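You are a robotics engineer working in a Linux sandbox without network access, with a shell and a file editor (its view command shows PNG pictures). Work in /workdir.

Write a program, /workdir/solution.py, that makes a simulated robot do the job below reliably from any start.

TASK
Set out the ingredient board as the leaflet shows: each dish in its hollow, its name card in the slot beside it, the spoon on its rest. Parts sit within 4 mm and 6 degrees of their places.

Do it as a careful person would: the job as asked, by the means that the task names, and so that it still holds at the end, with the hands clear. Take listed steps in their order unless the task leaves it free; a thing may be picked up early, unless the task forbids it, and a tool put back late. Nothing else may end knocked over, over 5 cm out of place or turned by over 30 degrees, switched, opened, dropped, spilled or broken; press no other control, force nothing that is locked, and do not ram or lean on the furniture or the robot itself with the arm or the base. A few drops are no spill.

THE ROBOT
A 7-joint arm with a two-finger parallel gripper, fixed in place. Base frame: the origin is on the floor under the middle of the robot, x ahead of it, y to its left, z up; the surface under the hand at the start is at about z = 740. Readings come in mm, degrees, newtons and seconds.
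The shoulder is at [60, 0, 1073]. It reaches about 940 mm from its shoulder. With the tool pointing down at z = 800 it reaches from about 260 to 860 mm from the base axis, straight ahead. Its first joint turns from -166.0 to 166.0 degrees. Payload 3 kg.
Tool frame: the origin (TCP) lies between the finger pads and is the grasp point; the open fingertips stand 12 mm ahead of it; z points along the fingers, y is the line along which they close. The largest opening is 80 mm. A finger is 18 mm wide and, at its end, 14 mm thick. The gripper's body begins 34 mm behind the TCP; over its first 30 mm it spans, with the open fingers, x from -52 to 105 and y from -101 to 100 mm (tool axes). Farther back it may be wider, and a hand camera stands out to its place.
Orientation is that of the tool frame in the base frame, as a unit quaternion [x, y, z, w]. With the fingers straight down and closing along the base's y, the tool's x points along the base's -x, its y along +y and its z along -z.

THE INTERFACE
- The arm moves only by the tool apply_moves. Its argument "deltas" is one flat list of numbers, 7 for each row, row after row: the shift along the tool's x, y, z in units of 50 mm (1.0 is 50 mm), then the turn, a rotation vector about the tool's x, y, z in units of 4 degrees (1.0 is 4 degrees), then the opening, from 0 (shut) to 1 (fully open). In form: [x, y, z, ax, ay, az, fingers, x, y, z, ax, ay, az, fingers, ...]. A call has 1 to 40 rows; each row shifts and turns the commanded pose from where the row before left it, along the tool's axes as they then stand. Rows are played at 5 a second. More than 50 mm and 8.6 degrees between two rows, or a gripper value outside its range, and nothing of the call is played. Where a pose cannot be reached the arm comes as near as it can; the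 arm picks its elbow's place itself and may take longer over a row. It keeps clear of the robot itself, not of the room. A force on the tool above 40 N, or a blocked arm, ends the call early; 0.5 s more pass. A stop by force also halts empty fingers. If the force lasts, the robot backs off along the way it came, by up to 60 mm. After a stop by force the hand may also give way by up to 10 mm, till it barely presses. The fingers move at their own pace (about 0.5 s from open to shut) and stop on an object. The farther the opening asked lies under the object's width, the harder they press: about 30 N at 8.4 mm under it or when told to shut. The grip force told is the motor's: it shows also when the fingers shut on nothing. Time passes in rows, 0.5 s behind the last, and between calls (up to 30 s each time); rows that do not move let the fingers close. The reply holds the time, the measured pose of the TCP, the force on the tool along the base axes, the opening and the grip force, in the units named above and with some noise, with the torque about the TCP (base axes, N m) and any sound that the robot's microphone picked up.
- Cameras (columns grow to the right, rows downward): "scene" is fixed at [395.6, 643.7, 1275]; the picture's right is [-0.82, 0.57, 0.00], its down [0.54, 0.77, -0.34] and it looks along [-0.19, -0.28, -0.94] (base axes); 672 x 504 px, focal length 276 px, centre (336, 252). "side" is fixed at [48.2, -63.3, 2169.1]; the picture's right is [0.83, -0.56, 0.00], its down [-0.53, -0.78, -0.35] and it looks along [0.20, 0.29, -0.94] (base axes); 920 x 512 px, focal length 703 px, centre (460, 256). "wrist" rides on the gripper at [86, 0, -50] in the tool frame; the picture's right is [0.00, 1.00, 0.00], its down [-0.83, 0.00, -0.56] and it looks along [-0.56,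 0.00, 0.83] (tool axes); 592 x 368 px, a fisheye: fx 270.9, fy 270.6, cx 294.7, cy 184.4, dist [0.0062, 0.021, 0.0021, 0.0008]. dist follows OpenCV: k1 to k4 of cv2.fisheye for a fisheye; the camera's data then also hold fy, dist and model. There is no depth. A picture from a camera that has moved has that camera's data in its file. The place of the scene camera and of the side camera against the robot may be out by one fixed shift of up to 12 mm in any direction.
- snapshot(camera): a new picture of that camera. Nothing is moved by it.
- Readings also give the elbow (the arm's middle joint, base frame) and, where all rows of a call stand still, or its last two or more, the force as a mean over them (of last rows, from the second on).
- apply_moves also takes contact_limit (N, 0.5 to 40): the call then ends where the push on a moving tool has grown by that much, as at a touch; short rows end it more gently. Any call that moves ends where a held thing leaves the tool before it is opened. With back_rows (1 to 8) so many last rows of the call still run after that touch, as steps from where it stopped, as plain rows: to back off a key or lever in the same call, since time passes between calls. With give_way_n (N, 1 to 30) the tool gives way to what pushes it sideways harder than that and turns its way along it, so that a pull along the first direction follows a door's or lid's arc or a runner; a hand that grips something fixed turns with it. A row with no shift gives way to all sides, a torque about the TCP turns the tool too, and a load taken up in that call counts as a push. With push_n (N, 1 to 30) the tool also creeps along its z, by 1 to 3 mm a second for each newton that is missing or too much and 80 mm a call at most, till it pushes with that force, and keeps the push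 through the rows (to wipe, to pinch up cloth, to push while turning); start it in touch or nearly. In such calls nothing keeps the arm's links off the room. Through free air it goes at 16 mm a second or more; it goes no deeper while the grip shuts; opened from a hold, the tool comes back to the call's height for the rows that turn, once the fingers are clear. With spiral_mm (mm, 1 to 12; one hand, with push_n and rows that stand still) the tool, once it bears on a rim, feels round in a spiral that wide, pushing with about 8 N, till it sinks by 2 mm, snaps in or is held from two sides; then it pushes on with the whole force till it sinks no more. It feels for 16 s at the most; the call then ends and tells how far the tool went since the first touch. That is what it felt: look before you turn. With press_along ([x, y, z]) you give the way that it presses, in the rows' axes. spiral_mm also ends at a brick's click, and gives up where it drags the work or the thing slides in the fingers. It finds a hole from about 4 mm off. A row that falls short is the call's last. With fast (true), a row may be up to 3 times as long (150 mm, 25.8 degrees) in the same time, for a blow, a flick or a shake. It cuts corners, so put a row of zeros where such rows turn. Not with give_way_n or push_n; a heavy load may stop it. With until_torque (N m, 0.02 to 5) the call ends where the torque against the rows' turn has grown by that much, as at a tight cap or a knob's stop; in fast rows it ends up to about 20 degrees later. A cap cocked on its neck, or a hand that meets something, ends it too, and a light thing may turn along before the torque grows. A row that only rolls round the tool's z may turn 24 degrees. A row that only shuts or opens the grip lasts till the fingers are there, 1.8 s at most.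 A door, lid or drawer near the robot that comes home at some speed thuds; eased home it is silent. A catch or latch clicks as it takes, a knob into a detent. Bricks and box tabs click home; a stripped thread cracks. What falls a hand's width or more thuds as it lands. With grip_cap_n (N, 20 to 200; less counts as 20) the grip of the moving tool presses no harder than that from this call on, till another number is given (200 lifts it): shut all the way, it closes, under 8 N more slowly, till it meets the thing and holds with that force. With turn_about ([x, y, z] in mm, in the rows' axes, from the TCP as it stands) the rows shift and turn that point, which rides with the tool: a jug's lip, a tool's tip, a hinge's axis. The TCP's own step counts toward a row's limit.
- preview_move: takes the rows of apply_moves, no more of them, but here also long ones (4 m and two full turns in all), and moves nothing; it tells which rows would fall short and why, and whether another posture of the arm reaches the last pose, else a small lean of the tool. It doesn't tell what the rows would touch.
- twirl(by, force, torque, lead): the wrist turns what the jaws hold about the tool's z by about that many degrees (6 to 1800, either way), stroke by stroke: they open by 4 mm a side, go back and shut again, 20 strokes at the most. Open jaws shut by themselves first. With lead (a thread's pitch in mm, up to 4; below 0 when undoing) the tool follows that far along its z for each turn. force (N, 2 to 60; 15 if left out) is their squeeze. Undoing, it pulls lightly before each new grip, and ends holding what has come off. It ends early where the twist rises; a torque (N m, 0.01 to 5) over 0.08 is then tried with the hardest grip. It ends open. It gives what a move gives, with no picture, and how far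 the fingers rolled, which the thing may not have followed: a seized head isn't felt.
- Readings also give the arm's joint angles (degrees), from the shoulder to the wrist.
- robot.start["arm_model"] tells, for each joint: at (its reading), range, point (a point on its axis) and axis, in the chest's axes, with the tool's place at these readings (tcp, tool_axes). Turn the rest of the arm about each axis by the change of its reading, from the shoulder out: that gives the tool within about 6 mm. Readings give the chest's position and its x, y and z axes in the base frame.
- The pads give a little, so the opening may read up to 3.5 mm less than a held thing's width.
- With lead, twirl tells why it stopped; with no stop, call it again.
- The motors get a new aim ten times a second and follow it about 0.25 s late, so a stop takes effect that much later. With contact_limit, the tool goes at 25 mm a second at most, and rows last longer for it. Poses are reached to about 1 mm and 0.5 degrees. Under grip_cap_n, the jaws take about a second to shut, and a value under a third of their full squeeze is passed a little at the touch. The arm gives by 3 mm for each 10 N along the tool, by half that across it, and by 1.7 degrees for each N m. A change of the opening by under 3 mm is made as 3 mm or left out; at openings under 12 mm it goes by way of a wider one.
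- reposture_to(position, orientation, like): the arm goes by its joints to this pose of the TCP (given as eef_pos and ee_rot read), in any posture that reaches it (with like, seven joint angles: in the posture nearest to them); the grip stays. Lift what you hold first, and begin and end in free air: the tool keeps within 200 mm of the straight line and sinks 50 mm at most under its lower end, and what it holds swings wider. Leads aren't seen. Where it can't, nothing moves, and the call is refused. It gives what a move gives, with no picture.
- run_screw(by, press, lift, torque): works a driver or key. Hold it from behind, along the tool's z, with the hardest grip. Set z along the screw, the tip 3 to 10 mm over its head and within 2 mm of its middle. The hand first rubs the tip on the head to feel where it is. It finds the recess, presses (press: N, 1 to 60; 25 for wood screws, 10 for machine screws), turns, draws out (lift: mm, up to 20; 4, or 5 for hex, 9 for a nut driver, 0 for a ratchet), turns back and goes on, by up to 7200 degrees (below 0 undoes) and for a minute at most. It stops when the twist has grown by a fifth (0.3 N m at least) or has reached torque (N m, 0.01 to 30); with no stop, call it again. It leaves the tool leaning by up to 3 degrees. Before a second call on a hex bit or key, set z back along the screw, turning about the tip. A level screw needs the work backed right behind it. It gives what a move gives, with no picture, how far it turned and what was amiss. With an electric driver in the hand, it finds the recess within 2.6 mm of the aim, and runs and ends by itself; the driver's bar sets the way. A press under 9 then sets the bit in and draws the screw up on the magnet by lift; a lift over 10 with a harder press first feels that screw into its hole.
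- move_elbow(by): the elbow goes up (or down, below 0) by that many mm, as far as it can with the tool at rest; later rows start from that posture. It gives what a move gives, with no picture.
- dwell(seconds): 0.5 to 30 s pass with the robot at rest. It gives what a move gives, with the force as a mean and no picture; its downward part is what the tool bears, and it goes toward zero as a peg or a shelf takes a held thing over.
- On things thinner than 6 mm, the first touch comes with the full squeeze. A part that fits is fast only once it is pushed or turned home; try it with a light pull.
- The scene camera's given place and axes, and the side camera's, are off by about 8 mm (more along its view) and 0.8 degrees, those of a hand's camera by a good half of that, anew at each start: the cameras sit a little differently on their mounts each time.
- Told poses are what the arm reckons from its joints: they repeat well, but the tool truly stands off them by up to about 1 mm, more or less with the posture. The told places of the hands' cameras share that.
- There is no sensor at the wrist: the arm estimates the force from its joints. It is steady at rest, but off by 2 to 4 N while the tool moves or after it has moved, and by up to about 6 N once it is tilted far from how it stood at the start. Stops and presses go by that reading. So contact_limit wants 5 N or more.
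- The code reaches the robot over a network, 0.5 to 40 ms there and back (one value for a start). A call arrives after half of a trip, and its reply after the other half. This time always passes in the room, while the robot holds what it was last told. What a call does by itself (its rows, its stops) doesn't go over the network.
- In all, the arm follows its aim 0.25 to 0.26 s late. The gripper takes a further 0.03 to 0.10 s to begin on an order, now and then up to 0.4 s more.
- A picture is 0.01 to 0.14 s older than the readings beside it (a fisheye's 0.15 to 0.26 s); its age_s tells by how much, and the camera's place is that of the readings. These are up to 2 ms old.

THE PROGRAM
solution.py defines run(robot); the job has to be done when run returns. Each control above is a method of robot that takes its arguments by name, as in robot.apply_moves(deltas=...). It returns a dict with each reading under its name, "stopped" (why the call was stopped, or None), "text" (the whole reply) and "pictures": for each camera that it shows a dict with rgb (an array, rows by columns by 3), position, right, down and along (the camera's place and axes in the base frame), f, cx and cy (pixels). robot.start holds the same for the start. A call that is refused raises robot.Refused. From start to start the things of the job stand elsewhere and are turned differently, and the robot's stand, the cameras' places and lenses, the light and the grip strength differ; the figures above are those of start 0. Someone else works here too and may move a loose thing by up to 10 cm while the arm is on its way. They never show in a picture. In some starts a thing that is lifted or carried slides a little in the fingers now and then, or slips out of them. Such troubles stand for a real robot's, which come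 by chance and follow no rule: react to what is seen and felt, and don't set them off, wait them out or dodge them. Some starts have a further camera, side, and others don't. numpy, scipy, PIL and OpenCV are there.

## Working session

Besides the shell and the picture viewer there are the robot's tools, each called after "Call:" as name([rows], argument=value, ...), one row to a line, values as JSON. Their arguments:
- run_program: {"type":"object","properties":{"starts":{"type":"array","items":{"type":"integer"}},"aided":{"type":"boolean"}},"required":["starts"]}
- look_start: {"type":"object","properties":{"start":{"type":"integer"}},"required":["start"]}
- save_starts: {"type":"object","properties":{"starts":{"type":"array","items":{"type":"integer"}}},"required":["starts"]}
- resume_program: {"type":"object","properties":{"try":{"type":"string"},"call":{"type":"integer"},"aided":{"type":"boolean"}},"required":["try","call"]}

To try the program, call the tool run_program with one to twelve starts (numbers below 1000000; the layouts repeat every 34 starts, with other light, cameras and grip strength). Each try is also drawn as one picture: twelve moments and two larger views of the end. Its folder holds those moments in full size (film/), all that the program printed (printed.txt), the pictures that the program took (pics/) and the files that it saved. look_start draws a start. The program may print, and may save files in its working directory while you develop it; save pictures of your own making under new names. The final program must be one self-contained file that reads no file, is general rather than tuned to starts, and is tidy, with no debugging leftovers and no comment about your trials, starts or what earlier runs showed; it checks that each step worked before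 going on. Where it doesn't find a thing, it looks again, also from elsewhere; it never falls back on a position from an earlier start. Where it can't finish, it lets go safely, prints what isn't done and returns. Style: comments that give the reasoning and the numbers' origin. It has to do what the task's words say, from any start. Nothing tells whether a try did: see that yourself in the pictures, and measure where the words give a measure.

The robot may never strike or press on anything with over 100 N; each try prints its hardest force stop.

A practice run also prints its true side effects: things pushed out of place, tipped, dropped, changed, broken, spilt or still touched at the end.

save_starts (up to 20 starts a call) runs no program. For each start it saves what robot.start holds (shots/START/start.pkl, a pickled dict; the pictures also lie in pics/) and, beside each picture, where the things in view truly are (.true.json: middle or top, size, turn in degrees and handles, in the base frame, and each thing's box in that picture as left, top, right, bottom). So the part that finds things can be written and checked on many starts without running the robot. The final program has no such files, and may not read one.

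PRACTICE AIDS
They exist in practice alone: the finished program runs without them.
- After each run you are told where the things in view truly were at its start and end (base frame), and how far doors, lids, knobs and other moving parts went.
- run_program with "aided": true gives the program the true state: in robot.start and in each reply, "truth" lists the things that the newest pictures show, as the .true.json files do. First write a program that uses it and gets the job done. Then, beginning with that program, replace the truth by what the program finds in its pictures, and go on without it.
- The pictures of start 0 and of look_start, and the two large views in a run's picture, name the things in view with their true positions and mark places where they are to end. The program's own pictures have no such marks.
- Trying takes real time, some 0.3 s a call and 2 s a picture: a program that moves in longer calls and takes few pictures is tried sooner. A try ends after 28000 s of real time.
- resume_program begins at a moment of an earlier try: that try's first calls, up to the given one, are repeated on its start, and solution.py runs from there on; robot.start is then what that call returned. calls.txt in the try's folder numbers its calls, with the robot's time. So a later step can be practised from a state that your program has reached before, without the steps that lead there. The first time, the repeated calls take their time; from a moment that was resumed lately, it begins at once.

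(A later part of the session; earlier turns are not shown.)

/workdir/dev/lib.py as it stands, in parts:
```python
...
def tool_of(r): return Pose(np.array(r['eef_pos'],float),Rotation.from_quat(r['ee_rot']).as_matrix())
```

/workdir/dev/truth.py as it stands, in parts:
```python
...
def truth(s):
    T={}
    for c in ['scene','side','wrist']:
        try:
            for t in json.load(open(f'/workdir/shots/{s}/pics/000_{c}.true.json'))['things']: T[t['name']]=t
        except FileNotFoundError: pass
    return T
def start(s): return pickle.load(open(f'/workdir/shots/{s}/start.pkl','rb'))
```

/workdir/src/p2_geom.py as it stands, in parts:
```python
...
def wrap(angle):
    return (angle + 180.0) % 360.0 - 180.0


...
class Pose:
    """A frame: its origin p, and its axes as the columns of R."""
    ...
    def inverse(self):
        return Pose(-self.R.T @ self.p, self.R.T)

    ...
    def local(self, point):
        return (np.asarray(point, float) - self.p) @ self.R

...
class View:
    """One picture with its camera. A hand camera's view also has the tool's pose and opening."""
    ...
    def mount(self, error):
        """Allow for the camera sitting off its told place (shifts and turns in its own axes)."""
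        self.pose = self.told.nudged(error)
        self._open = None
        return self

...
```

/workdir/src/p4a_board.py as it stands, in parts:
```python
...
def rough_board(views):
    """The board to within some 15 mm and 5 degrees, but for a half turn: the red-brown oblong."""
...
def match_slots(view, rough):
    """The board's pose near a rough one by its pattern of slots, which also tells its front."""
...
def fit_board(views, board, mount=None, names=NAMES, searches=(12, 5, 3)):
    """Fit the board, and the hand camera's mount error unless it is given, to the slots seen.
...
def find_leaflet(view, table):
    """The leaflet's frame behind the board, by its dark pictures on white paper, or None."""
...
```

```bash
cd /workdir; ls -la . src dev runs; cat src/p1_head.py src/p2_geom.py
```

```text
.:
total 40
drwxr-xr-x  9 agent agent 4096 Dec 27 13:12 .
drwxr-xr-x 22 root  root  4096 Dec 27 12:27 ..
drwxr-xr-x  2 agent agent 4096 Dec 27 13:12 dev
drwxr-xr-x  2 agent agent 4096 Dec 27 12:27 pics
drwxr-xr-x 10 agent agent 4096 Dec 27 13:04 runs
drwxr-xr-x 38 agent agent 4096 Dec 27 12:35 shots
-rw-r--r--  1 agent agent 3225 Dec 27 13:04 solution.py
drwxr-xr-x  2 agent agent 4096 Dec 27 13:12 src
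drwxr-xr-x  3 agent agent 4096 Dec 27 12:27 start0
drwxr-xr-x  2 agent agent 4096 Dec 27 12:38 v

dev:
total 72
drwxr-xr-x 2 agent agent 4096 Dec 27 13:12 .
drwxr-xr-x 9 agent agent 4096 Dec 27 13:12 ..
-rw-r--r-- 1 agent agent 3757 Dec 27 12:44 ba.py
-rw-r--r-- 1 agent agent 2157 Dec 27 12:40 base0.py
-rw-r--r-- 1 agent agent  404 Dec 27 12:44 cal0.pkl
-rw-r--r-- 1 agent agent  260 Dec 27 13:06 cal29.pkl
-rw-r--r-- 1 agent agent 1869 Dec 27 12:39 cam0.py
-rw-r--r-- 1 agent agent  362 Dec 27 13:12 lib.py
-rw-r--r-- 1 agent agent  657 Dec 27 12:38 mont.py
-rw-r--r-- 1 agent agent  471 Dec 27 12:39 t1.py
-rw-r--r-- 1 agent agent 1764 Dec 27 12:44 t2.py
-rw-r--r-- 1 agent agent 1910 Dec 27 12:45 t3.py
-rw-r--r-- 1 agent agent  709 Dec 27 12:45 t4.py
-rw-r--r-- 1 agent agent 1659 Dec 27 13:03 t5.py
-rw-r--r-- 1 agent agent 1947 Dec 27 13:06 t6.py
-rw-r--r-- 1 agent agent  945 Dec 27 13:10 t7.py
-rw-r--r-- 1 agent agent  456 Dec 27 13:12 t8.py
-rw-r--r-- 1 agent agent  344 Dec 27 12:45 truth.py

runs:
total 40
drwxr-xr-x 10 agent agent 4096 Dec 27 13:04 .
drwxr-xr-x  9 agent agent 4096 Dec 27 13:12 ..
drwxr-xr-x  3 agent agent 4096 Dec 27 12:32 002_start1
drwxr-xr-x  4 agent agent 4096 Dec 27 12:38 004_start0
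drwxr-xr-x  4 agent agent 4096 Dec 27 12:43 005_start0
drwxr-xr-x  4 agent agent 4096 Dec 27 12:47 006_start0
drwxr-xr-x  4 agent agent 4096 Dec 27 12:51 007_start0
drwxr-xr-x  4 agent agent 4096 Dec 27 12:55 008_start0
drwxr-xr-x  4 agent agent 4096 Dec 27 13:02 009_start0
drwxr-xr-x  4 agent agent 4096 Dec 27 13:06 010_start29

src:
total 32
drwxr-xr-x 2 agent agent 4096 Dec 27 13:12 .
drwxr-xr-x 9 agent agent 4096 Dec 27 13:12 ..
-rw-r--r-- 1 agent agent 3845 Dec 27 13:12 p1_head.py
-rw-r--r-- 1 agent agent 7121 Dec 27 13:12 p2_geom.py
-rw-r--r-- 1 agent agent 8326 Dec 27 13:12 p4a_board.py
"""Set out the ingredient board as its leaflet shows: the dishes, then the name cards, then the spoon.

The fixed cameras only say roughly where the board is. The hand camera is then calibrated on the
board's seven slots and does all the measuring. Every thing is looked at again just before it is
gripped, in the hand before it is set down, and in its place afterwards.

Units are mm, degrees and newtons; positions are in the robot's base frame unless said otherwise.
"""
from dataclasses import dataclass, field, replace

import cv2
import numpy as np
from scipy import ndimage
from scipy.optimize import least_squares, linear_sum_assignment, minimize
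from scipy.spatial.transform import Rotation

# ---------------------------------------------------------------------------------------------
# The things, as measured in calibrated hand-camera pictures and by touch
# ---------------------------------------------------------------------------------------------

TABLE_Z = 740.0                  # given with the task
TRAY_Z = TABLE_Z + 4.0           # the trays' floor, on which the dishes and the cards stand
BOARD_Z = TABLE_Z + 17.7         # the board's top; refined by the calibration
BOARD_HALF = (220.0, 165.0)
HOLLOW_DEPTH = 8.0
SLOT_DEPTH = 10.0
SLOT_LENGTH = 48.3

# The leaflet's plan, in the board's axes: x to the right, y to the back, the spoon rest in front.
HOLLOWS = {"tomato": (-125, 88), "potato": (0, 60), "chilli": (125, 88), "ginger": (-164.5, -3),
           "onion": (164.5, -3), "fenugreek": (-68.7, -65.6), "carrot": (68.7, -65.6)}
SLOTS = {"tomato": (-125, 145.5), "potato": (0, 145.5), "chilli": (125, 145.5),
         "ginger": (-175, -65.5), "onion": (175, -65.5), "fenugreek": (-54.8, -145.5),
         "carrot": (50, -145.5)}
REST = (152.0, -145.8)           # the spoon's middle; its bowl points along the board's x
REST_RISE = 9.3                  # the floor of the rest's forks over the board's top
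NAMES = tuple(HOLLOWS)


@dataclass(frozen=True)
class DishSize:
    radius: float                # over the rim
    height: float
    slope: float                 # of the wall under the rim: fingers leaning so hold the dish level
    line_radius: float           # of the dark line that the glass rim shows as
    line_height: float


LARGE = DishSize(60.0, 54.0, 10.0, 58.3, 53.0)
SMALL = DishSize(38.0, 42.0, 8.5, 36.5, 41.0)
SIZES = {name: LARGE if name in ("potato", "fenugreek", "carrot") else SMALL for name in NAMES}
WALL = 4.3                       # the opening read with a dish's wall between the pads

CARD = (46.0, 2.6, 42.0)         # length, thickness, height; the name is on both faces
RACK_TOP = TRAY_Z + 14.0

SPOON_HALF = 62.5
SPOON_HANDLE = 7.0               # its width
SPOON_BOWL = (45.0, 17.5, 11.5)  # the bowl's middle along the spoon, and its half axes
SPOON_Z = TRAY_Z + 7.0           # the handle's underside in the cradle on the tray
SPOON_THICK = 5.0

# The leaflet is an A3 sheet that leans back. Its three dark pictures, as (left, right, bottom,
# top) from the sheet's lower left corner, show where it stands.
LEAFLET = (420.0, 297.0)
LEAFLET_LEAN = 29.0
LEAFLET_PANELS = ((15, 135.5, 151, 226), (148.5, 270.5, 30, 109), (282.7, 404.3, 18, 110))

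# ---------------------------------------------------------------------------------------------
# The robot, from its description and its arm model
# ---------------------------------------------------------------------------------------------

SHOULDER = np.array([60.0, 0.0, 1073.0])
ARM_STRETCH = 719.4              # shoulder to wrist with the elbow straight: 326.6 + 392.8
WRIST_BACK, WRIST_ASIDE = 207.0, 88.0   # from the TCP to the wrist's middle
FULL_OPENING = 80.0
FINGER_TIP = 12.0
UP = np.array([0.0, 0.0, 1.0])


class Trouble(Exception):
    """A step did not work; the message says what was seen or felt."""


# ---------------------------------------------------------------------------------------------
# Geometry and cameras
# ---------------------------------------------------------------------------------------------

def wrap(angle):
    return (angle + 180.0) % 360.0 - 180.0


def level(angle):
    """The horizontal unit vector at this angle from the base's x."""
    return np.array([np.cos(np.radians(angle)), np.sin(np.radians(angle)), 0.0])


def angle_of(vector):
    return float(np.degrees(np.arctan2(vector[1], vector[0])))


def turn(rotvec):
    return Rotation.from_rotvec(np.asarray(rotvec, float), degrees=True).as_matrix()


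def rotvec_of(matrix):
    return Rotation.from_matrix(matrix).as_rotvec(degrees=True)


def at_height(point, z):
    return np.array([point[0], point[1], z], float)


@dataclass
class Pose:
    """A frame: its origin p, and its axes as the columns of R."""
    p: np.ndarray
    R: np.ndarray

    def __matmul__(self, other):
        return Pose(self.p + self.R @ other.p, self.R @ other.R)

    def inverse(self):
        return Pose(-self.R.T @ self.p, self.R.T)

    def point(self, local):
        return self.p + np.asarray(local, float) @ self.R.T

    def local(self, point):
        return (np.asarray(point, float) - self.p) @ self.R

    def shifted(self, by):
        return Pose(self.p + by, self.R)

    def nudged(self, step):
        """Moved by three shifts and three turns along its own axes."""
        return self @ Pose(np.asarray(step[:3], float), turn(step[3:6]))

    @property
    def yaw(self):
        return angle_of(self.R[:, 0])

    @property
    def tilt(self):
        return float(np.degrees(np.arccos(min(1.0, abs(self.R[2, 2])))))


def upright(point, yaw=0.0):
    return Pose(np.asarray(point, float), turn(UP * yaw))


def pointing_down(heading):
    """Fingers straight down; the hand camera, which sits behind them, looks toward heading."""
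    return turn(UP * heading) @ np.diag([-1.0, 1.0, -1.0])


def leaning(R, toward, angle):
    """R leant so that downward fingers point by this angle toward a horizontal direction."""
    return turn(np.cross(toward, UP) * angle) @ R


def bearing(point):
    """The direction of a point as seen from the shoulder."""
    return angle_of(point - SHOULDER)


def box_corners(low, high):
    return np.array([[x, y, z] for x in (low[0], high[0]) for y in (low[1], high[1])
                     for z in (low[2], high[2])], float)


def finger_corners(side, opening):
    """A finger in the tool's axes: 14 mm thick over its pad, flaring to 27 mm at the body."""
    return np.array([[x, side * (opening / 2 + y), z] for x in (-9.5, 9.5)
                     for y, z in ((0, 12), (14, 12), (15, -6), (27, -24), (27, -34), (0, -34))])


class View:
    """One picture with its camera. A hand camera's view also has the tool's pose and opening."""

    def __init__(self, picture, tool=None, opening=FULL_OPENING):
        self.rgb = np.asarray(picture["rgb"], np.float32)
        u, _, vt = np.linalg.svd(np.array([picture[k] for k in ("right", "down", "along")], float).T)
        self.told = Pose(np.array(picture["position"], float), u @ vt)
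        self.focal = np.array([picture["f"], picture.get("fy", picture["f"])])
        self.centre = np.array([picture["cx"], picture["cy"]])
        self.fisheye = np.array(picture["dist"]) if picture.get("model") == "fisheye" else None
        self.tool, self.opening = tool, opening
        self.mount(np.zeros(6))

    def mount(self, error):
        """Allow for the camera sitting off its told place (shifts and turns in its own axes)."""
        self.pose = self.told.nudged(error)
        self._open = None
        return self

    def project(self, points, pose=None):
        q = (pose or self.pose).local(points)
        if self.fisheye is None:
            return self.centre + self.focal * q[..., :2] / np.maximum(q[..., 2:], 1e-3)
        r = np.hypot(q[..., 0], q[..., 1]) + 1e-9
        theta = np.arctan2(r, q[..., 2])
        bent = theta * np.polyval([*self.fisheye[::-1], 1.0], theta ** 2)
        return self.centre + self.focal * q[..., :2] * (bent / r)[..., None]

    def _open_pixels(self):
        """The pixels that show the room: inside the lens's circle and not hidden by the hand."""
        if self._open is None:
            rows, cols = self.rgb.shape[:2]
            mask = np.zeros((rows, cols), np.uint8)
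            mask[3:-3, 3:-3] = 1
            if self.tool is not None:
                v, u = np.mgrid[:rows, :cols]
                mask[np.hypot(u - self.centre[0], v - self.centre[1]) > 1.07 * self.focal[0]] = 0
                hand = np.zeros_like(mask)
                edge = np.linspace(-101, 101, 15)
                body = [[x, y, -34.0] for x, ys in ((22, edge), (-52, edge[::-1])) for y in ys]
                cv2.fillPoly(hand, [self.project(self.tool.point(body)).round().astype(np.int32)], 1)
                for side in (-1, 1):
                    pixels = self.project(self.tool.point(finger_corners(side, self.opening)))
                    cv2.fillConvexPoly(hand, cv2.convexHull(pixels.round().astype(np.int32)), 1)
                mask[cv2.dilate(hand, np.ones((9, 9), np.uint8)) > 0] = 0
            self._open = mask
        return self._open

    def read(self, pixels, image=None):
        """The picture's values at these pixels, and which of them show the room."""
        shape = pixels.shape[:-1]
        flat = pixels.reshape(-1, 2).astype(np.float32)
        count = len(flat)
        grid = np.zeros((-(-count // 1000) * 1000, 2), np.float32)  # remap wants a 2-D map
        grid[:count] = np.clip(flat, -10, 10000)
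        grid = grid.reshape(-1, 1000, 2)
        image = self.rgb if image is None else image
        values = cv2.remap(image, grid, None, cv2.INTER_LINEAR).reshape(-1, *image.shape[2:])[:count]
        seen = cv2.remap(self._open_pixels(), grid, None, cv2.INTER_NEAREST).ravel()[:count] > 0
        return values.reshape(shape + image.shape[2:]), seen.reshape(shape)

    def sample(self, points, image=None):
        return self.read(self.project(points), image)

    def plan(self, frame, half_x, half_y, step, image=None):
        """The picture laid onto a frame's xy plane; rows run along y and columns along x."""
        return self.sample(frame.point(plan_grid(half_x, half_y, step)), image)


def plan_grid(half_x, half_y, step):
    x, y = np.meshgrid(*(np.arange(-round(h / step), round(h / step) + 1) * step
                         for h in (half_x, half_y)))
    return np.stack([x, y, np.zeros_like(x)], -1)


def plan_point(shape, index, step):
    """The place, in the plan's own frame, of a plan's (row, column)."""
    return np.array([index[1] - shape[1] // 2, index[0] - shape[0] // 2, 0.0]) * step


def peak(score):
    return np.unravel_index(int(np.argmax(score)), score.shape)


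def hues(rgb):
    """log(red/green) and log(green/blue): shade leaves them alone, a colour cast only shifts them."""
    logs = np.log(np.asarray(rgb, np.float32) + 4.0)
    return np.stack([logs[..., 0] - logs[..., 1], logs[..., 1] - logs[..., 2]], -1)
```

```bash
cd /workdir; cat src/p4a_board.py; cat dev/lib.py dev/base0.py dev/truth.py dev/mont.py
```

```text
# ---------------------------------------------------------------------------------------------
# Seeing the board and the leaflet
# ---------------------------------------------------------------------------------------------

def rough_board(views):
    """The board to within some 15 mm and 5 degrees, but for a half turn: the red-brown oblong."""
    step = 10.0
    frame = upright([450.0, 0.0, BOARD_Z])
    evidence = 0.0
    for view in views:
        rgb, seen = view.plan(frame, 700, 1100, step, cv2.GaussianBlur(view.rgb, (0, 0), 1.0))
        hue = hues(rgb)
        # About 0.28 on the board and near 0 on the yellower trays, the table and the arm. Dark
        # cupboards are as red as the board, so what is very dark is left out.
        redness = hue[..., 0] - 0.5 * hue[..., 1]
        lit = rgb.max(-1) > 50
        evidence = evidence + seen * np.where(lit, np.clip((redness - 0.13) / 0.08, -0.4, 1), -0.2)
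    evidence = np.asarray(evidence / len(views), np.float32)
    grid = plan_grid(320, 320, step)
    best = (-np.inf, None)
    for yaw in range(0, 180, 3):
        outside = (np.abs(grid @ turn(UP * yaw))[..., :2] - BOARD_HALF).max(-1)
        kernel = np.clip(-outside / step, -1, 1) * (outside < 40)
        score = cv2.filter2D(evidence, -1, (kernel / (kernel > 0).sum()).astype(np.float32),
                             borderType=cv2.BORDER_CONSTANT)
        if score.max() > best[0]:
            best = (score.max(), upright(frame.point(plan_point(score.shape, peak(score), step)), yaw))
    return best[1]


def darkness(red, size):
    """How much darker than its surroundings a mark narrower than size pixels is, from 0 to 1."""
    around = ndimage.uniform_filter(ndimage.grey_closing(ndimage.gaussian_filter(red, 1), size), 5)
    return 1.0 - red / np.maximum(around, 1.0)


def match_slots(view, rough):
    """The board's pose near a rough one by its pattern of slots, which also tells its front."""
    step = 2.0
    rgb, seen = view.plan(rough, 340, 290, step)
    dark = darkness(rgb[..., 0], (7, 1)) * ndimage.binary_erosion(seen, iterations=4)
    bars = ndimage.uniform_filter(dark, (2, 22))
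    # A bar counts only if it ends: long dark edges do not. The spread allows for the scale being
    # a few percent out before the camera is calibrated.
    bars -= 0.5 * (np.roll(bars, 26, 1) + np.roll(bars, -26, 1))
    bars = ndimage.gaussian_filter(ndimage.maximum_filter(np.clip(bars, 0, 0.3), 5), 1.5)
    shifts = plan_grid(100, 100, step)
    best = (-np.inf, None)
    for yaw in np.concatenate([np.arange(-10, 10.1), np.arange(170, 190.1)]):
        score = 0.0
        for x, y in SLOTS.values():
            place = (shifts + turn(UP * yaw) @ [x, y, 0.0]) / step
            score = score + ndimage.map_coordinates(
                bars, [place[..., 1] + bars.shape[0] // 2, place[..., 0] + bars.shape[1] // 2], order=1)
        if score.max() > best[0]:
            best = (score.max(), rough @ upright(shifts[peak(score)], yaw))
    return best[1]


def slot_frame(board, name):
    return board @ upright([*SLOTS[name], 0.0])


def slot_ends(view, slot, search):
    """The pixels of the two ends of an empty slot within search mm of a frame, or None."""
    step = 0.25
    rgb, seen = view.plan(slot, SLOT_LENGTH / 2 + search + 4, search + 7, step)
    dark = darkness(rgb[..., 0], (41, 1))
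    bar = ndimage.uniform_filter(dark, (14, 192), mode="constant")
    mid, reach = np.array(dark.shape) // 2, int(search / step)
    window = bar[mid[0] - reach:mid[0] + reach + 1, mid[1] - reach:mid[1] + reach + 1]
    row, col = mid - reach + peak(window)
    if window.max() < 0.25 or not seen[row - 20:row + 21, col - 108:col + 109].all():
        return None
    across = []                  # the dark line's middle in the slot's left and right half
    for start in (col - 84, col):
        profile = dark[row - 20:row + 21, start:start + 84].mean(1)
        weight = np.clip(profile - profile.min() - 0.35 * np.ptp(profile), 0, None)
        across.append(row - 20 + np.average(np.arange(41), weights=weight + 1e-9))
    along = dark[row - 6:row + 7].mean(0)
    half = np.median(along[col - 80:col + 80]) / 2
    ends = []
    for way in (-1, 1):
        k = col + 70 * way
        while 0 < k < len(along) - 1 and along[k] > half:
            k += way
        ends.append(k - way * (half - along[k]) / max(along[k - way] - along[k], 1e-3))
    if abs((ends[1] - ends[0]) * step - SLOT_LENGTH) > 3.5:
        return None
    slope = (across[1] - across[0]) / 84
    return view.project(slot.point([plan_point(dark.shape, (np.mean(across) + slope * (k - col), k), step)
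                                    for k in ends]))


def fit_board(views, board, mount=None, names=NAMES, searches=(12, 5, 3)):
    """Fit the board, and the hand camera's mount error unless it is given, to the slots seen.

    Returns the board, the mount error and how many sightings of slots agree with the two.
    """
    calibrate = mount is None
    mount = np.zeros(6) if calibrate else mount
    ends = np.array([[-SLOT_LENGTH / 2, 0, 0], [SLOT_LENGTH / 2, 0, 0]])
    agreeing = 0
    for search in searches:
        sightings = [(view, name, slot_ends(view.mount(mount), slot_frame(board, name), search))
                     for view in views for name in names]
        sightings = [s for s in sightings if s[2] is not None]
        if len(sightings) < 2:
            return board, mount, 0

        def unpack(x):
            return board.nudged([x[0], x[1], x[3] * calibrate, 0, 0, x[2]]), mount + x[4:] * calibrate

        def misses(x):
            pose, error = unpack(x)
            pixels = [view.project(slot_frame(pose, name).point(ends), view.told.nudged(error)) - found
                      for view, name, found in sightings]
            # Weak pulls, scaled to 0.2 px of picture noise, keep what the views leave open near the
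            # told values: 1.5 mm in the board's height, 6 mm and 0.5 degrees in the mount.
            return np.concatenate([np.ravel(pixels), [0.13 * (pose.p[2] - BOARD_Z)],
                                   error * np.repeat([0.03, 0.4], 3), 1e-3 * x])

        fit = least_squares(misses, np.zeros(10), loss="soft_l1", f_scale=0.5)
        board, mount = unpack(fit.x)
        agreeing = int((np.abs(fit.fun[:4 * len(sightings)]).reshape(-1, 4).max(1) < 1.5).sum())
    for view in views:
        view.mount(mount)
    return board, mount, agreeing


def leaflet_frame(foot, yaw):
    """The sheet's frame: x along its foot from the left, y up the sheet, z toward the reader."""
    return upright(at_height(foot, TRAY_Z), yaw) @ Pose(np.zeros(3), turn([90 - LEAFLET_LEAN, 0, 0]))


def find_leaflet(view, table):
    """The leaflet's frame behind the board, by its dark pictures on white paper, or None."""
    inside, outside = [], []
    for left, right, bottom, top in LEAFLET_PANELS:
        for t in np.linspace(0.1, 0.9, 5):
            x, y = left + t * (right - left), bottom + t * (top - bottom)
            for edge, out in (((x, bottom), (0, -1)), ((x, top), (0, 1)),
                              ((left, y), (-1, 0)), ((right, y), (1, 0))):
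                inside.append([*(np.array(edge) - 4.0 * np.array(out)), 0.0])
                outside.append([*(np.array(edge) + 4.0 * np.array(out)), 0.0])
    pairs = np.array([inside, outside])
    shade = np.log(cv2.GaussianBlur(view.rgb[..., 2], (0, 0), 1.0) + 8.0)

    def contrast(feet, yaw):
        points = leaflet_frame(np.zeros(3), table.yaw + yaw).point(pairs)
        values, seen = view.sample(points + (table.point(feet) * [1, 1, 0])[:, None, None], shade)
        return (np.clip(values[:, 1] - values[:, 0], -0.3, 0.8) * seen.all(1)).mean(-1)

    best, around = (-np.inf, None, None), (np.array([-210.0, 260.0, 0.0]), 0.0)
    for half_x, half_y, step, yaws in ((160, 130, 7.0, np.arange(-24, 25, 2.0)),
                                       (8, 8, 1.0, np.arange(-2, 2.1, 0.5))):
        feet = plan_grid(half_x, half_y, step).reshape(-1, 3) + around[0]
        for yaw in yaws + around[1]:
            score = contrast(feet, yaw)
            if score.max() > best[0]:
                best = (score.max(), feet[score.argmax()], yaw)
        around = best[1:]
    return leaflet_frame(table.point(best[1]), table.yaw + best[2]) if best[0] > 0.35 else None

import glob,sys,os
sys.path.insert(0,'/workdir/dev')
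from truth import truth,start
import pickle,json,time
for _f in sorted(glob.glob('/workdir/src/p*.py')): exec(compile(open(_f).read(),_f,'exec'))
np.set_printoptions(precision=2,suppress=True,linewidth=170)
def tool_of(r): return Pose(np.array(r['eef_pos'],float),Rotation.from_quat(r['ee_rot']).as_matrix())
import numpy as np, cv2, pickle, time
from scipy.spatial.transform import Rotation as Rot

def down(yaw, pitch=0.0, roll=0.0):
    """tool down; camera looks toward heading yaw (deg)"""
    R0=np.diag([-1.,1.,-1.])
    return Rot.from_euler('z',yaw,degrees=True).as_matrix()@Rot.from_euler('y',-pitch,degrees=True).as_matrix()@Rot.from_euler('x',roll,degrees=True).as_matrix()@R0

class Arm:
    def __init__(s,robot):
        s.r=robot; s.last=robot.start; s.p=np.array(s.last['eef_pos'],float); s.R=Rot.from_quat(s.last['ee_rot']).as_matrix(); s.g=1.0
        s.n=0; s.verbose=False
    def meas(s):
        return np.array(s.last['eef_pos'],float), Rot.from_quat(s.last['ee_rot']).as_matrix()
    def rows(s,way,step=40,turn=7.5):
        p,R=s.p.copy(),s.R.copy(); out=[]
        for q,Q,g in way:
            q=np.array(q,float)
            rv=Rot.from_matrix(R.T@Q).as_rotvec()
            n=max(1,int(np.ceil(max(np.linalg.norm(q-p)/step,np.degrees(np.linalg.norm(rv))/turn))))
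            d=(q-p)/n; dR=Rot.from_rotvec(rv/n).as_matrix()
            for i in range(n):
                out.append(list(R.T@d/50)+list(np.degrees(rv/n)/4)+[g]); R=R@dR
            p=q
        return out,p,R
    def go(s,p=None,R=None,g=None,step=40,turn=7.5,**kw):
        p=s.p if p is None else np.array(p,float); R=s.R if R is None else R; g=s.g if g is None else g
        rows,p,R=s.rows([(p,R,g)],step,turn)
        for i in range(0,len(rows),40):
            s.last=s.r.apply_moves(deltas=[float(x) for r in rows[i:i+40] for x in r],**kw)
        s.p,s.R,s.g=p,R,g
        mp,mR=s.meas()
        if s.verbose: print('go',p.round(1),'err',(mp-p).round(2),np.degrees(Rot.from_matrix(mR@R.T).as_rotvec()).round(2),'F',s.last['force'],'w',s.last['gripper_width'],s.last['gripper_force'],'t',s.last['clock'],s.last['stopped'],s.last['joint angles'],list(s.last.get('pictures',{})))
        if s.last['stopped']: s.p,s.R=mp,mR
        return s.last
    def snap(s,name,cam='wrist'):
        r=s.r.snapshot(camera=cam)
        pic=r['pictures'][cam]
        pickle.dump(r,open(name+'.pkl','wb'))
        cv2.imwrite(name+'.png',pic['rgb'][:,:,::-1])
        return pic
import json,pickle,numpy as np
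def truth(s):
    T={}
    for c in ['scene','side','wrist']:
        try:
            for t in json.load(open(f'/workdir/shots/{s}/pics/000_{c}.true.json'))['things']: T[t['name']]=t
        except FileNotFoundError: pass
    return T
def start(s): return pickle.load(open(f'/workdir/shots/{s}/start.pkl','rb'))
import sys,cv2,numpy as np
# usage: mont.py out cols scale rot files...
out,cols,sc,rot=sys.argv[1],int(sys.argv[2]),float(sys.argv[3]),int(sys.argv[4])
ims=[cv2.imread(f) for f in sys.argv[5:]]
ims=[cv2.resize(i[::-1,::-1] if rot else i,None,fx=sc,fy=sc,interpolation=cv2.INTER_CUBIC) for i in ims]
h=max(i.shape[0] for i in ims); w=max(i.shape[1] for i in ims)
rows=(len(ims)+cols-1)//cols
W=np.zeros((rows*h,cols*w,3),np.uint8)
for k,i in enumerate(ims):
    W[(k//cols)*h:(k//cols)*h+i.shape[0],(k%cols)*w:(k%cols)*w+i.shape[1]]=i
    cv2.putText(W,sys.argv[5+k].split('/')[-1][:-4],((k%cols)*w+4,(k//cols)*h+16),0,0.5,(0,255,255),1)
cv2.imwrite(out,W)
```

View /workdir/start0/pics/000_side.png

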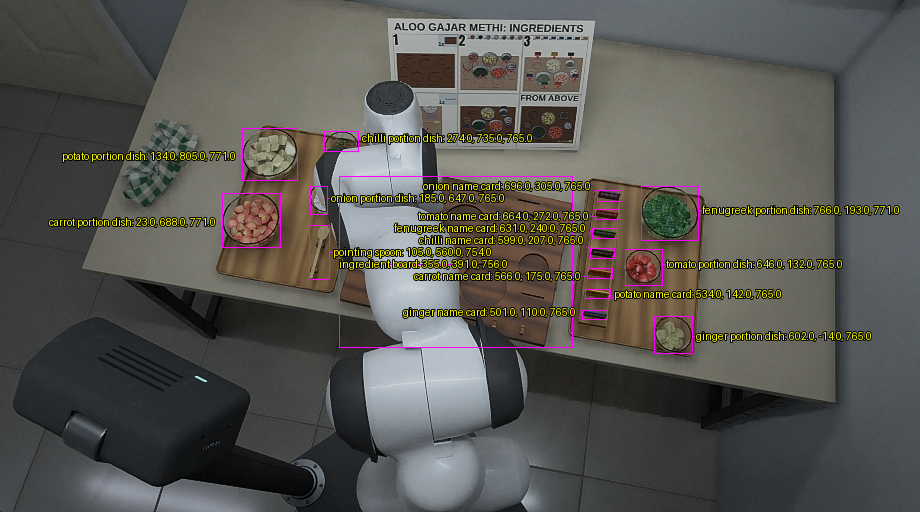

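View /workdir/start0/pics/000_wrist.png

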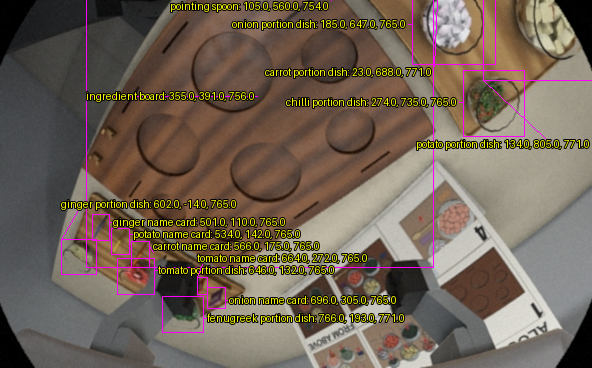

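```bash
cd /workdir; ls runs/004_start0 runs/005_start0 runs/010_start29; cat solution.py; cat dev/t8.py; python -c "
import sys; sys.path.insert(0,'dev')
from truth import *
T=truth(0)
for k,v in T.items(): print(k,{a:b for a,b in v.items() if a not in ('name','box')})
"
```

```text
runs/004_start0:
b0.pkl
b0.png
b1.pkl
b1.png
c0.pkl
c0.png
c1.pkl
c1.png
c2.pkl
c2.png
calls.txt
film
film.png
l0.pkl
l0.png
l1.pkl
l1.png
l2.pkl
l2.png
l3.pkl
l3.png
l4.pkl
l4.png
l5.pkl
l5.png
l6.pkl
l6.png
pics
printed.txt
r0.pkl
r0.png
s0.pkl
s0.png
s1.pkl
s1.png
s2.pkl
s2.png
solution.py

runs/005_start0:
b00.pkl
b00.png
b01.pkl
b01.png
b02.pkl
b02.png
b03.pkl
b03.png
b04.pkl
b04.png
b05.pkl
b05.png
b06.pkl
b06.png
b07.pkl
b07.png
b08.pkl
b08.png
b09.pkl
b09.png
b10.pkl
b10.png
b11.pkl
b11.png
b12.pkl
b12.png
b13.pkl
b13.png
b14.pkl
b14.png
b15.pkl
b15.png
b16.pkl
b16.png
b17.pkl
b17.png
b18.pkl
b18.png
b19.pkl
b19.png
b20.pkl
b20.png
b21.pkl
b21.png
c0.pkl
c0.png
c1.pkl
c1.png
calls.txt
d0.pkl
d0.png
d1.pkl
d1.png
d2.pkl
d2.png
d3.pkl
d3.png
d4.pkl
d4.png
d5.pkl
d5.png
d6.pkl
d6.png
film
film.png
pics
printed.txt
solution.py
w0.pkl
w0.png
w20.pkl
w20.png
w40.pkl
w40.png

runs/010_start29:
b00.pkl
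b00.png
b01.pkl
b01.png
b02.pkl
b02.png
b03.pkl
b03.png
b04.pkl
b04.png
b05.pkl
b05.png
calls.txt
film
film.png
l0.pkl
l0.png
l1.pkl
l1.png
l2.pkl
l2.png
l3.pkl
l3.png
l4.pkl
l4.png
l5.pkl
l5.png
l9.pkl
l9.png
pics
printed.txt
side.pkl
side.png
solution.py
import numpy as np, cv2, pickle, time
from scipy.spatial.transform import Rotation as Rot

def down(yaw, pitch=0.0, roll=0.0):
    """tool down; camera looks toward heading yaw (deg)"""
    R0=np.diag([-1.,1.,-1.])
    return Rot.from_euler('z',yaw,degrees=True).as_matrix()@Rot.from_euler('y',-pitch,degrees=True).as_matrix()@Rot.from_euler('x',roll,degrees=True).as_matrix()@R0

class Arm:
    def __init__(s,robot):
        s.r=robot; s.last=robot.start; s.p=np.array(s.last['eef_pos'],float); s.R=Rot.from_quat(s.last['ee_rot']).as_matrix(); s.g=1.0
        s.n=0; s.verbose=False
    def meas(s):
        return np.array(s.last['eef_pos'],float), Rot.from_quat(s.last['ee_rot']).as_matrix()
    def rows(s,way,step=40,turn=7.5):
        p,R=s.p.copy(),s.R.copy(); out=[]
        for q,Q,g in way:
            q=np.array(q,float)
            rv=Rot.from_matrix(R.T@Q).as_rotvec()
            n=max(1,int(np.ceil(max(np.linalg.norm(q-p)/step,np.degrees(np.linalg.norm(rv))/turn))))
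            d=(q-p)/n; dR=Rot.from_rotvec(rv/n).as_matrix()
            for i in range(n):
                out.append(list(R.T@d/50)+list(np.degrees(rv/n)/4)+[g]); R=R@dR
            p=q
        return out,p,R
    def go(s,p=None,R=None,g=None,step=40,turn=7.5,**kw):
        p=s.p if p is None else np.array(p,float); R=s.R if R is None else R; g=s.g if g is None else g
        rows,p,R=s.rows([(p,R,g)],step,turn)
        for i in range(0,len(rows),40):
            s.last=s.r.apply_moves(deltas=[float(x) for r in rows[i:i+40] for x in r],**kw)
        s.p,s.R,s.g=p,R,g
        mp,mR=s.meas()
        if s.verbose: print('go',p.round(1),'err',(mp-p).round(2),np.degrees(Rot.from_matrix(mR@R.T).as_rotvec()).round(2),'F',s.last['force'],'w',s.last['gripper_width'],s.last['gripper_force'],'t',s.last['clock'],s.last['stopped'],s.last['joint angles'],list(s.last.get('pictures',{})))
        if s.last['stopped']: s.p,s.R=mp,mR
        return s.last
    def snap(s,name,cam='wrist'):
        r=s.r.snapshot(camera=cam)
        pic=r['pictures'][cam]
        pickle.dump(r,open(name+'.pkl','wb'))
        cv2.imwrite(name+'.png',pic['rgb'][:,:,::-1])
        return pic

def run(robot):
    T={t['name']:t for t in robot.start['truth']}
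    a=Arm(robot)
    b=np.array(T['ingredient board']['centre']); h=T['ingredient board']['yaw']+90
    f=np.array([np.cos(np.radians(h)),np.sin(np.radians(h)),0]); l=np.array([-f[1],f[0],0])
    def at(u,v,z): 
        p=b+u*f+v*l; p[2]=z; return p
    k=0
    for (u,v,z,y,p) in [(0,0,1000,0,-34),(0,0,950,0,0),(0,0,980,-70,-20),(0,0,980,70,-20),(60,100,880,0,-15),(60,-100,880,0,-15)]:
        a.go(at(u,v,z),down(h+y,p)); a.go(); a.snap('b%02d'%k); k+=1
    for k,(u,v,z,p) in enumerate([(120,0,1000,15),(190,110,960,10),(190,-110,960,10),(220,-140,900,0),(220,140,900,0),(220,0,900,0)]):
        a.go(at(u,v,z),down(h,p)); a.go(); a.snap('l%d'%k)
    a.go(at(100,0,950),down(h),0.1)
    for v in [125,0,-125]:
        a.go(at(146,v,900),down(h-90))
        a.go(at(146,v,785),step=5,contact_limit=5); print(v,a.last['eef_pos'],a.last['force'],a.last['stopped'])
        if v==125: a.snap('side',cam='scene')
        a.go(at(146,v,900))
    a.go(at(120,0,1000),down(h,15),1); a.go(); a.snap('l9')
from lib import *
for s in range(36):
    st=start(s); T=truth(s); b=T['ingredient board']; out=[]
    for cams in (['scene','wrist'],['scene','side','wrist']):
        t=time.time()
        V=[View(st['pictures'][c],tool_of(st) if c=='wrist' else None) for c in cams]
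        B=rough_board(V); out.append('%5.0f %5.0f'%(np.hypot(*(B.p[:2]-b['centre'][:2])),wrap(2*(B.yaw-b['yaw']))/2))
    print(s,out,round(time.time()-t,2),end=' | ' if s%3<2 else '\n')
ingredient board {'centre': [355.0, 391.0, 756.0], 'size': [440.0, 330.0, 33.0], 'yaw': -48.0, 'tilt': 0, 'foot_top_z': [740.0, 773.0]}
pointing spoon {'centre': [105.0, 560.0, 754.0], 'size': [125.0, 23.0, 6.0], 'yaw': 45.0, 'tilt': 0, 'foot_top_z': [751.0, 757.0]}
potato portion dish {'centre': [134.0, 805.0, 771.0], 'size': [120.0, 120.0, 54.0], 'yaw': -134.0, 'tilt': 0, 'foot_top_z': [744.0, 798.0]}
potato name card {'centre': [534.0, 142.0, 765.0], 'size': [46.0, 3.0, 42.0], 'yaw': -45.0, 'tilt': 0, 'foot_top_z': [744.0, 786.0]}
tomato portion dish {'centre': [646.0, 132.0, 765.0], 'size': [76.0, 76.0, 42.0], 'yaw': -29.0, 'tilt': 0, 'foot_top_z': [744.0, 786.0]}
tomato name card {'centre': [664.0, 272.0, 765.0], 'size': [46.0, 3.0, 42.0], 'yaw': -45.0, 'tilt': 0, 'foot_top_z': [744.0, 786.0]}
chilli portion dish {'centre': [274.0, 735.0, 765.0], 'size': [76.0, 76.0, 42.0], 'yaw': -102.0, 'tilt': 0, 'foot_top_z': [744.0, 786.0]}
chilli name card {'centre': [599.0, 207.0, 765.0], 'size': [46.0, 3.0, 42.0], 'yaw': -45.0, 'tilt': 0, 'foot_top_z': [744.0, 786.0]}
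ginger portion dish {'centre': [602.0, -14.0, 765.0], 'size': [76.0, 76.0, 42.0], 'yaw': -147.0, 'tilt': 0, 'foot_top_z': [744.0, 786.0]}
ginger name card {'centre': [501.0, 110.0, 765.0], 'size': [46.0, 3.0, 42.0], 'yaw': -45.0, 'tilt': 0, 'foot_top_z': [744.0, 786.0]}
onion portion dish {'centre': [185.0, 647.0, 765.0], 'size': [76.0, 76.0, 42.0], 'yaw': -45.0, 'tilt': 0, 'foot_top_z': [744.0, 786.0]}
onion name card {'centre': [696.0, 305.0, 765.0], 'size': [46.0, 3.0, 42.0], 'yaw': -45.0, 'tilt': 0, 'foot_top_z': [744.0, 786.0]}
fenugreek portion dish {'centre': [766.0, 193.0, 771.0], 'size': [120.0, 120.0, 54.0], 'yaw': -45.0, 'tilt': 0, 'foot_top_z': [744.0, 798.0]}
fenugreek name card {'centre': [631.0, 240.0, 765.0], 'size': [46.0, 3.0, 42.0], 'yaw': -45.0, 'tilt': 0, 'foot_top_z': [744.0, 786.0]}
carrot portion dish {'centre': [23.0, 688.0, 771.0], 'size': [120.0, 120.0, 54.0], 'yaw': -25.0, 'tilt': 0, 'foot_top_z': [744.0, 798.0]}
carrot name card {'centre': [566.0, 175.0, 765.0], 'size': [46.0, 3.0, 42.0], 'yaw': -45.0, 'tilt': 0, 'foot_top_z': [744.0, 786.0]}
```

```bash
cd /workdir/dev; cat > t9.py <<'E'
from lib import *
def load(f):
    r=pickle.load(open(f,'rb')); p=r['pictures']['wrist']
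    v=View(p)
    # tool from camera pose
    Rc=np.array([[0,1,0],[-0.83,0,-0.56],[-0.56,0,0.83]]).T; u,_,vt=np.linalg.svd(Rc); Rc=u@vt
    v.tool=v.told@Pose(np.array([86,0,-50.]),Rc).inverse()
    return v,r
# match_slots on all start wrist pictures
for s in range(36):
    st=start(s); T=truth(s); b=T['ingredient board']
    V=[View(st['pictures'][c],tool_of(st) if c=='wrist' else None) for c in ['scene','wrist']]
    B=rough_board(V); t=time.time()
    M=match_slots(V[1],B)
    print(s,'%5.0f %5.0f'%(np.hypot(*(M.p[:2]-b['centre'][:2])),wrap(M.yaw-b['yaw'])),round(time.time()-t,2),end=' | ' if s%4<3 else '\n')
for run,s,names in (('010_start29',29,['b%02d'%k for k in range(6)]),('005_start0',0,['b%02d'%k for k in range(0,22,3)])):
    V=[load(f'/workdir/runs/{run}/{n}.pkl')[0] for n in names]
    st=start(s); b=truth(s)['ingredient board']
    B=rough_board([View(st['pictures'][c],tool_of(st) if c=='wrist' else None) for c in ['scene','wrist']])
    M=match_slots(V[0],B); print('match',M.p,M.yaw,b['centre'],b['yaw'])
    t=time.time()
    F,m,n=fit_board(V,M); print(F.p,F.yaw,m,n,time.time()-t)
    for k in range(7):
        try: v=load(f'/workdir/runs/{run if s==29 else "004_start0"}/l{k}.pkl')[0].mount(m)
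        except FileNotFoundError: continue
        t=time.time();L=find_leaflet(v,F)
        print(k,None if L is None else (F.local(L.p),wrap(L.yaw-F.yaw)),time.time()-t)
E
python t9.py
```

```text
0     4     0 0.28 | 1    19     2 0.28 | 2     2    -0 0.28 | 3    89   172 0.27
4     3    -1 0.28 | 5     5    -1 0.28 | 6    10     1 0.28 | 7     4     0 0.27
8     4     0 0.27 | 9     9     0 0.27 | 10    10    -1 0.27 | 11     8    -0 0.28
12     9    -0 0.28 | 13     5     0 0.28 | 14     2     1 0.27 | 15     5    -0 0.23
16    15    -0 0.3 | 17     4    -1 0.24 | 18     6    -1 0.3 | 19    10     0 0.29
20     3     0 0.28 | 21     6     0 0.29 | 22     6     0 0.28 | 23     5    -0 0.14
24     6    -0 0.14 | 25    16     0 0.14 | 26     2     1 0.16 | 27    12     0 0.29
28    11     1 0.3 | 29    69  -179 0.29 | 30     5    -1 0.26 | 31    17     1 0.31
32     8     2 0.14 | 33    12     0 0.14 | 34     3     1 0.18 | 35     7     0 0.18
match [448.41 274.94 757.7 ] -45.00000000000002 [447.0, 275.0, 756.0] -45.0
[446.56 274.4  757.74] -45.03816293522639 [ 4.46 -0.46 10.22  0.23 -0.2  -0.01] 27 1.7715952396392822
0 (array([-180.  ,  186.  ,  -13.74]), 5.0) 0.8090224266052246
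1 (array([-178.  ,  187.  ,  -13.74]), 5.5) 0.7616488933563232
2 (array([-180.  ,  185.  ,  -13.74]), 5.0) 0.7899789810180664
3 (array([-180.  ,  185.  ,  -13.74]), 5.0) 0.6810257434844971
4 (array([-182.  ,  188.  ,  -13.74]), 4.5) 0.9869375228881836
5 (array([-177.  ,  184.  ,  -13.74]), 6.0) 0.8909628391265869
match [350.19 391.93 757.7 ] -48.000000000000014 [355.0, 391.0, 756.0] -48.0
[354.59 391.16 756.99] -47.754191299994325 [ 1.48  0.05 -3.74 -0.24  0.17  0.04] 33 2.8757927417755127
0 (array([-197.  ,  218.  ,  -12.99]), 13.0) 0.8643410205841064
1 (array([-197.  ,  219.  ,  -12.99]), 12.5) 0.6699769496917725
2 (array([-197.  ,  217.  ,  -12.99]), 12.0) 0.5737969875335693
3 (array([-200.  ,  220.  ,  -12.99]), 11.5) 0.5746827125549316
4 (array([-202.  ,  217.  ,  -12.99]), 11.5) 0.5707528591156006
5 (array([-200.  ,  219.  ,  -12.99]), 11.5) 0.5952165126800537
6 (array([-198.  ,  215.  ,  -12.99]), 12.5) 0.6145451068878174
```

```bash
cd /workdir; ls runs/00[6-9]*/ | grep png | tr '\n' ' '; python dev/mont.py v/m1.png 3 1 1 runs/004_start0/c[012].png runs/005_start0/c[01].png runs/004_start0/s0.png
```

```text
film.png e0.png e1.png e2.png e3.png e4.png e5.png film.png film.png k0.png k1.png k2.png k3.png k4.png k5.png film.png k3.png 
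```

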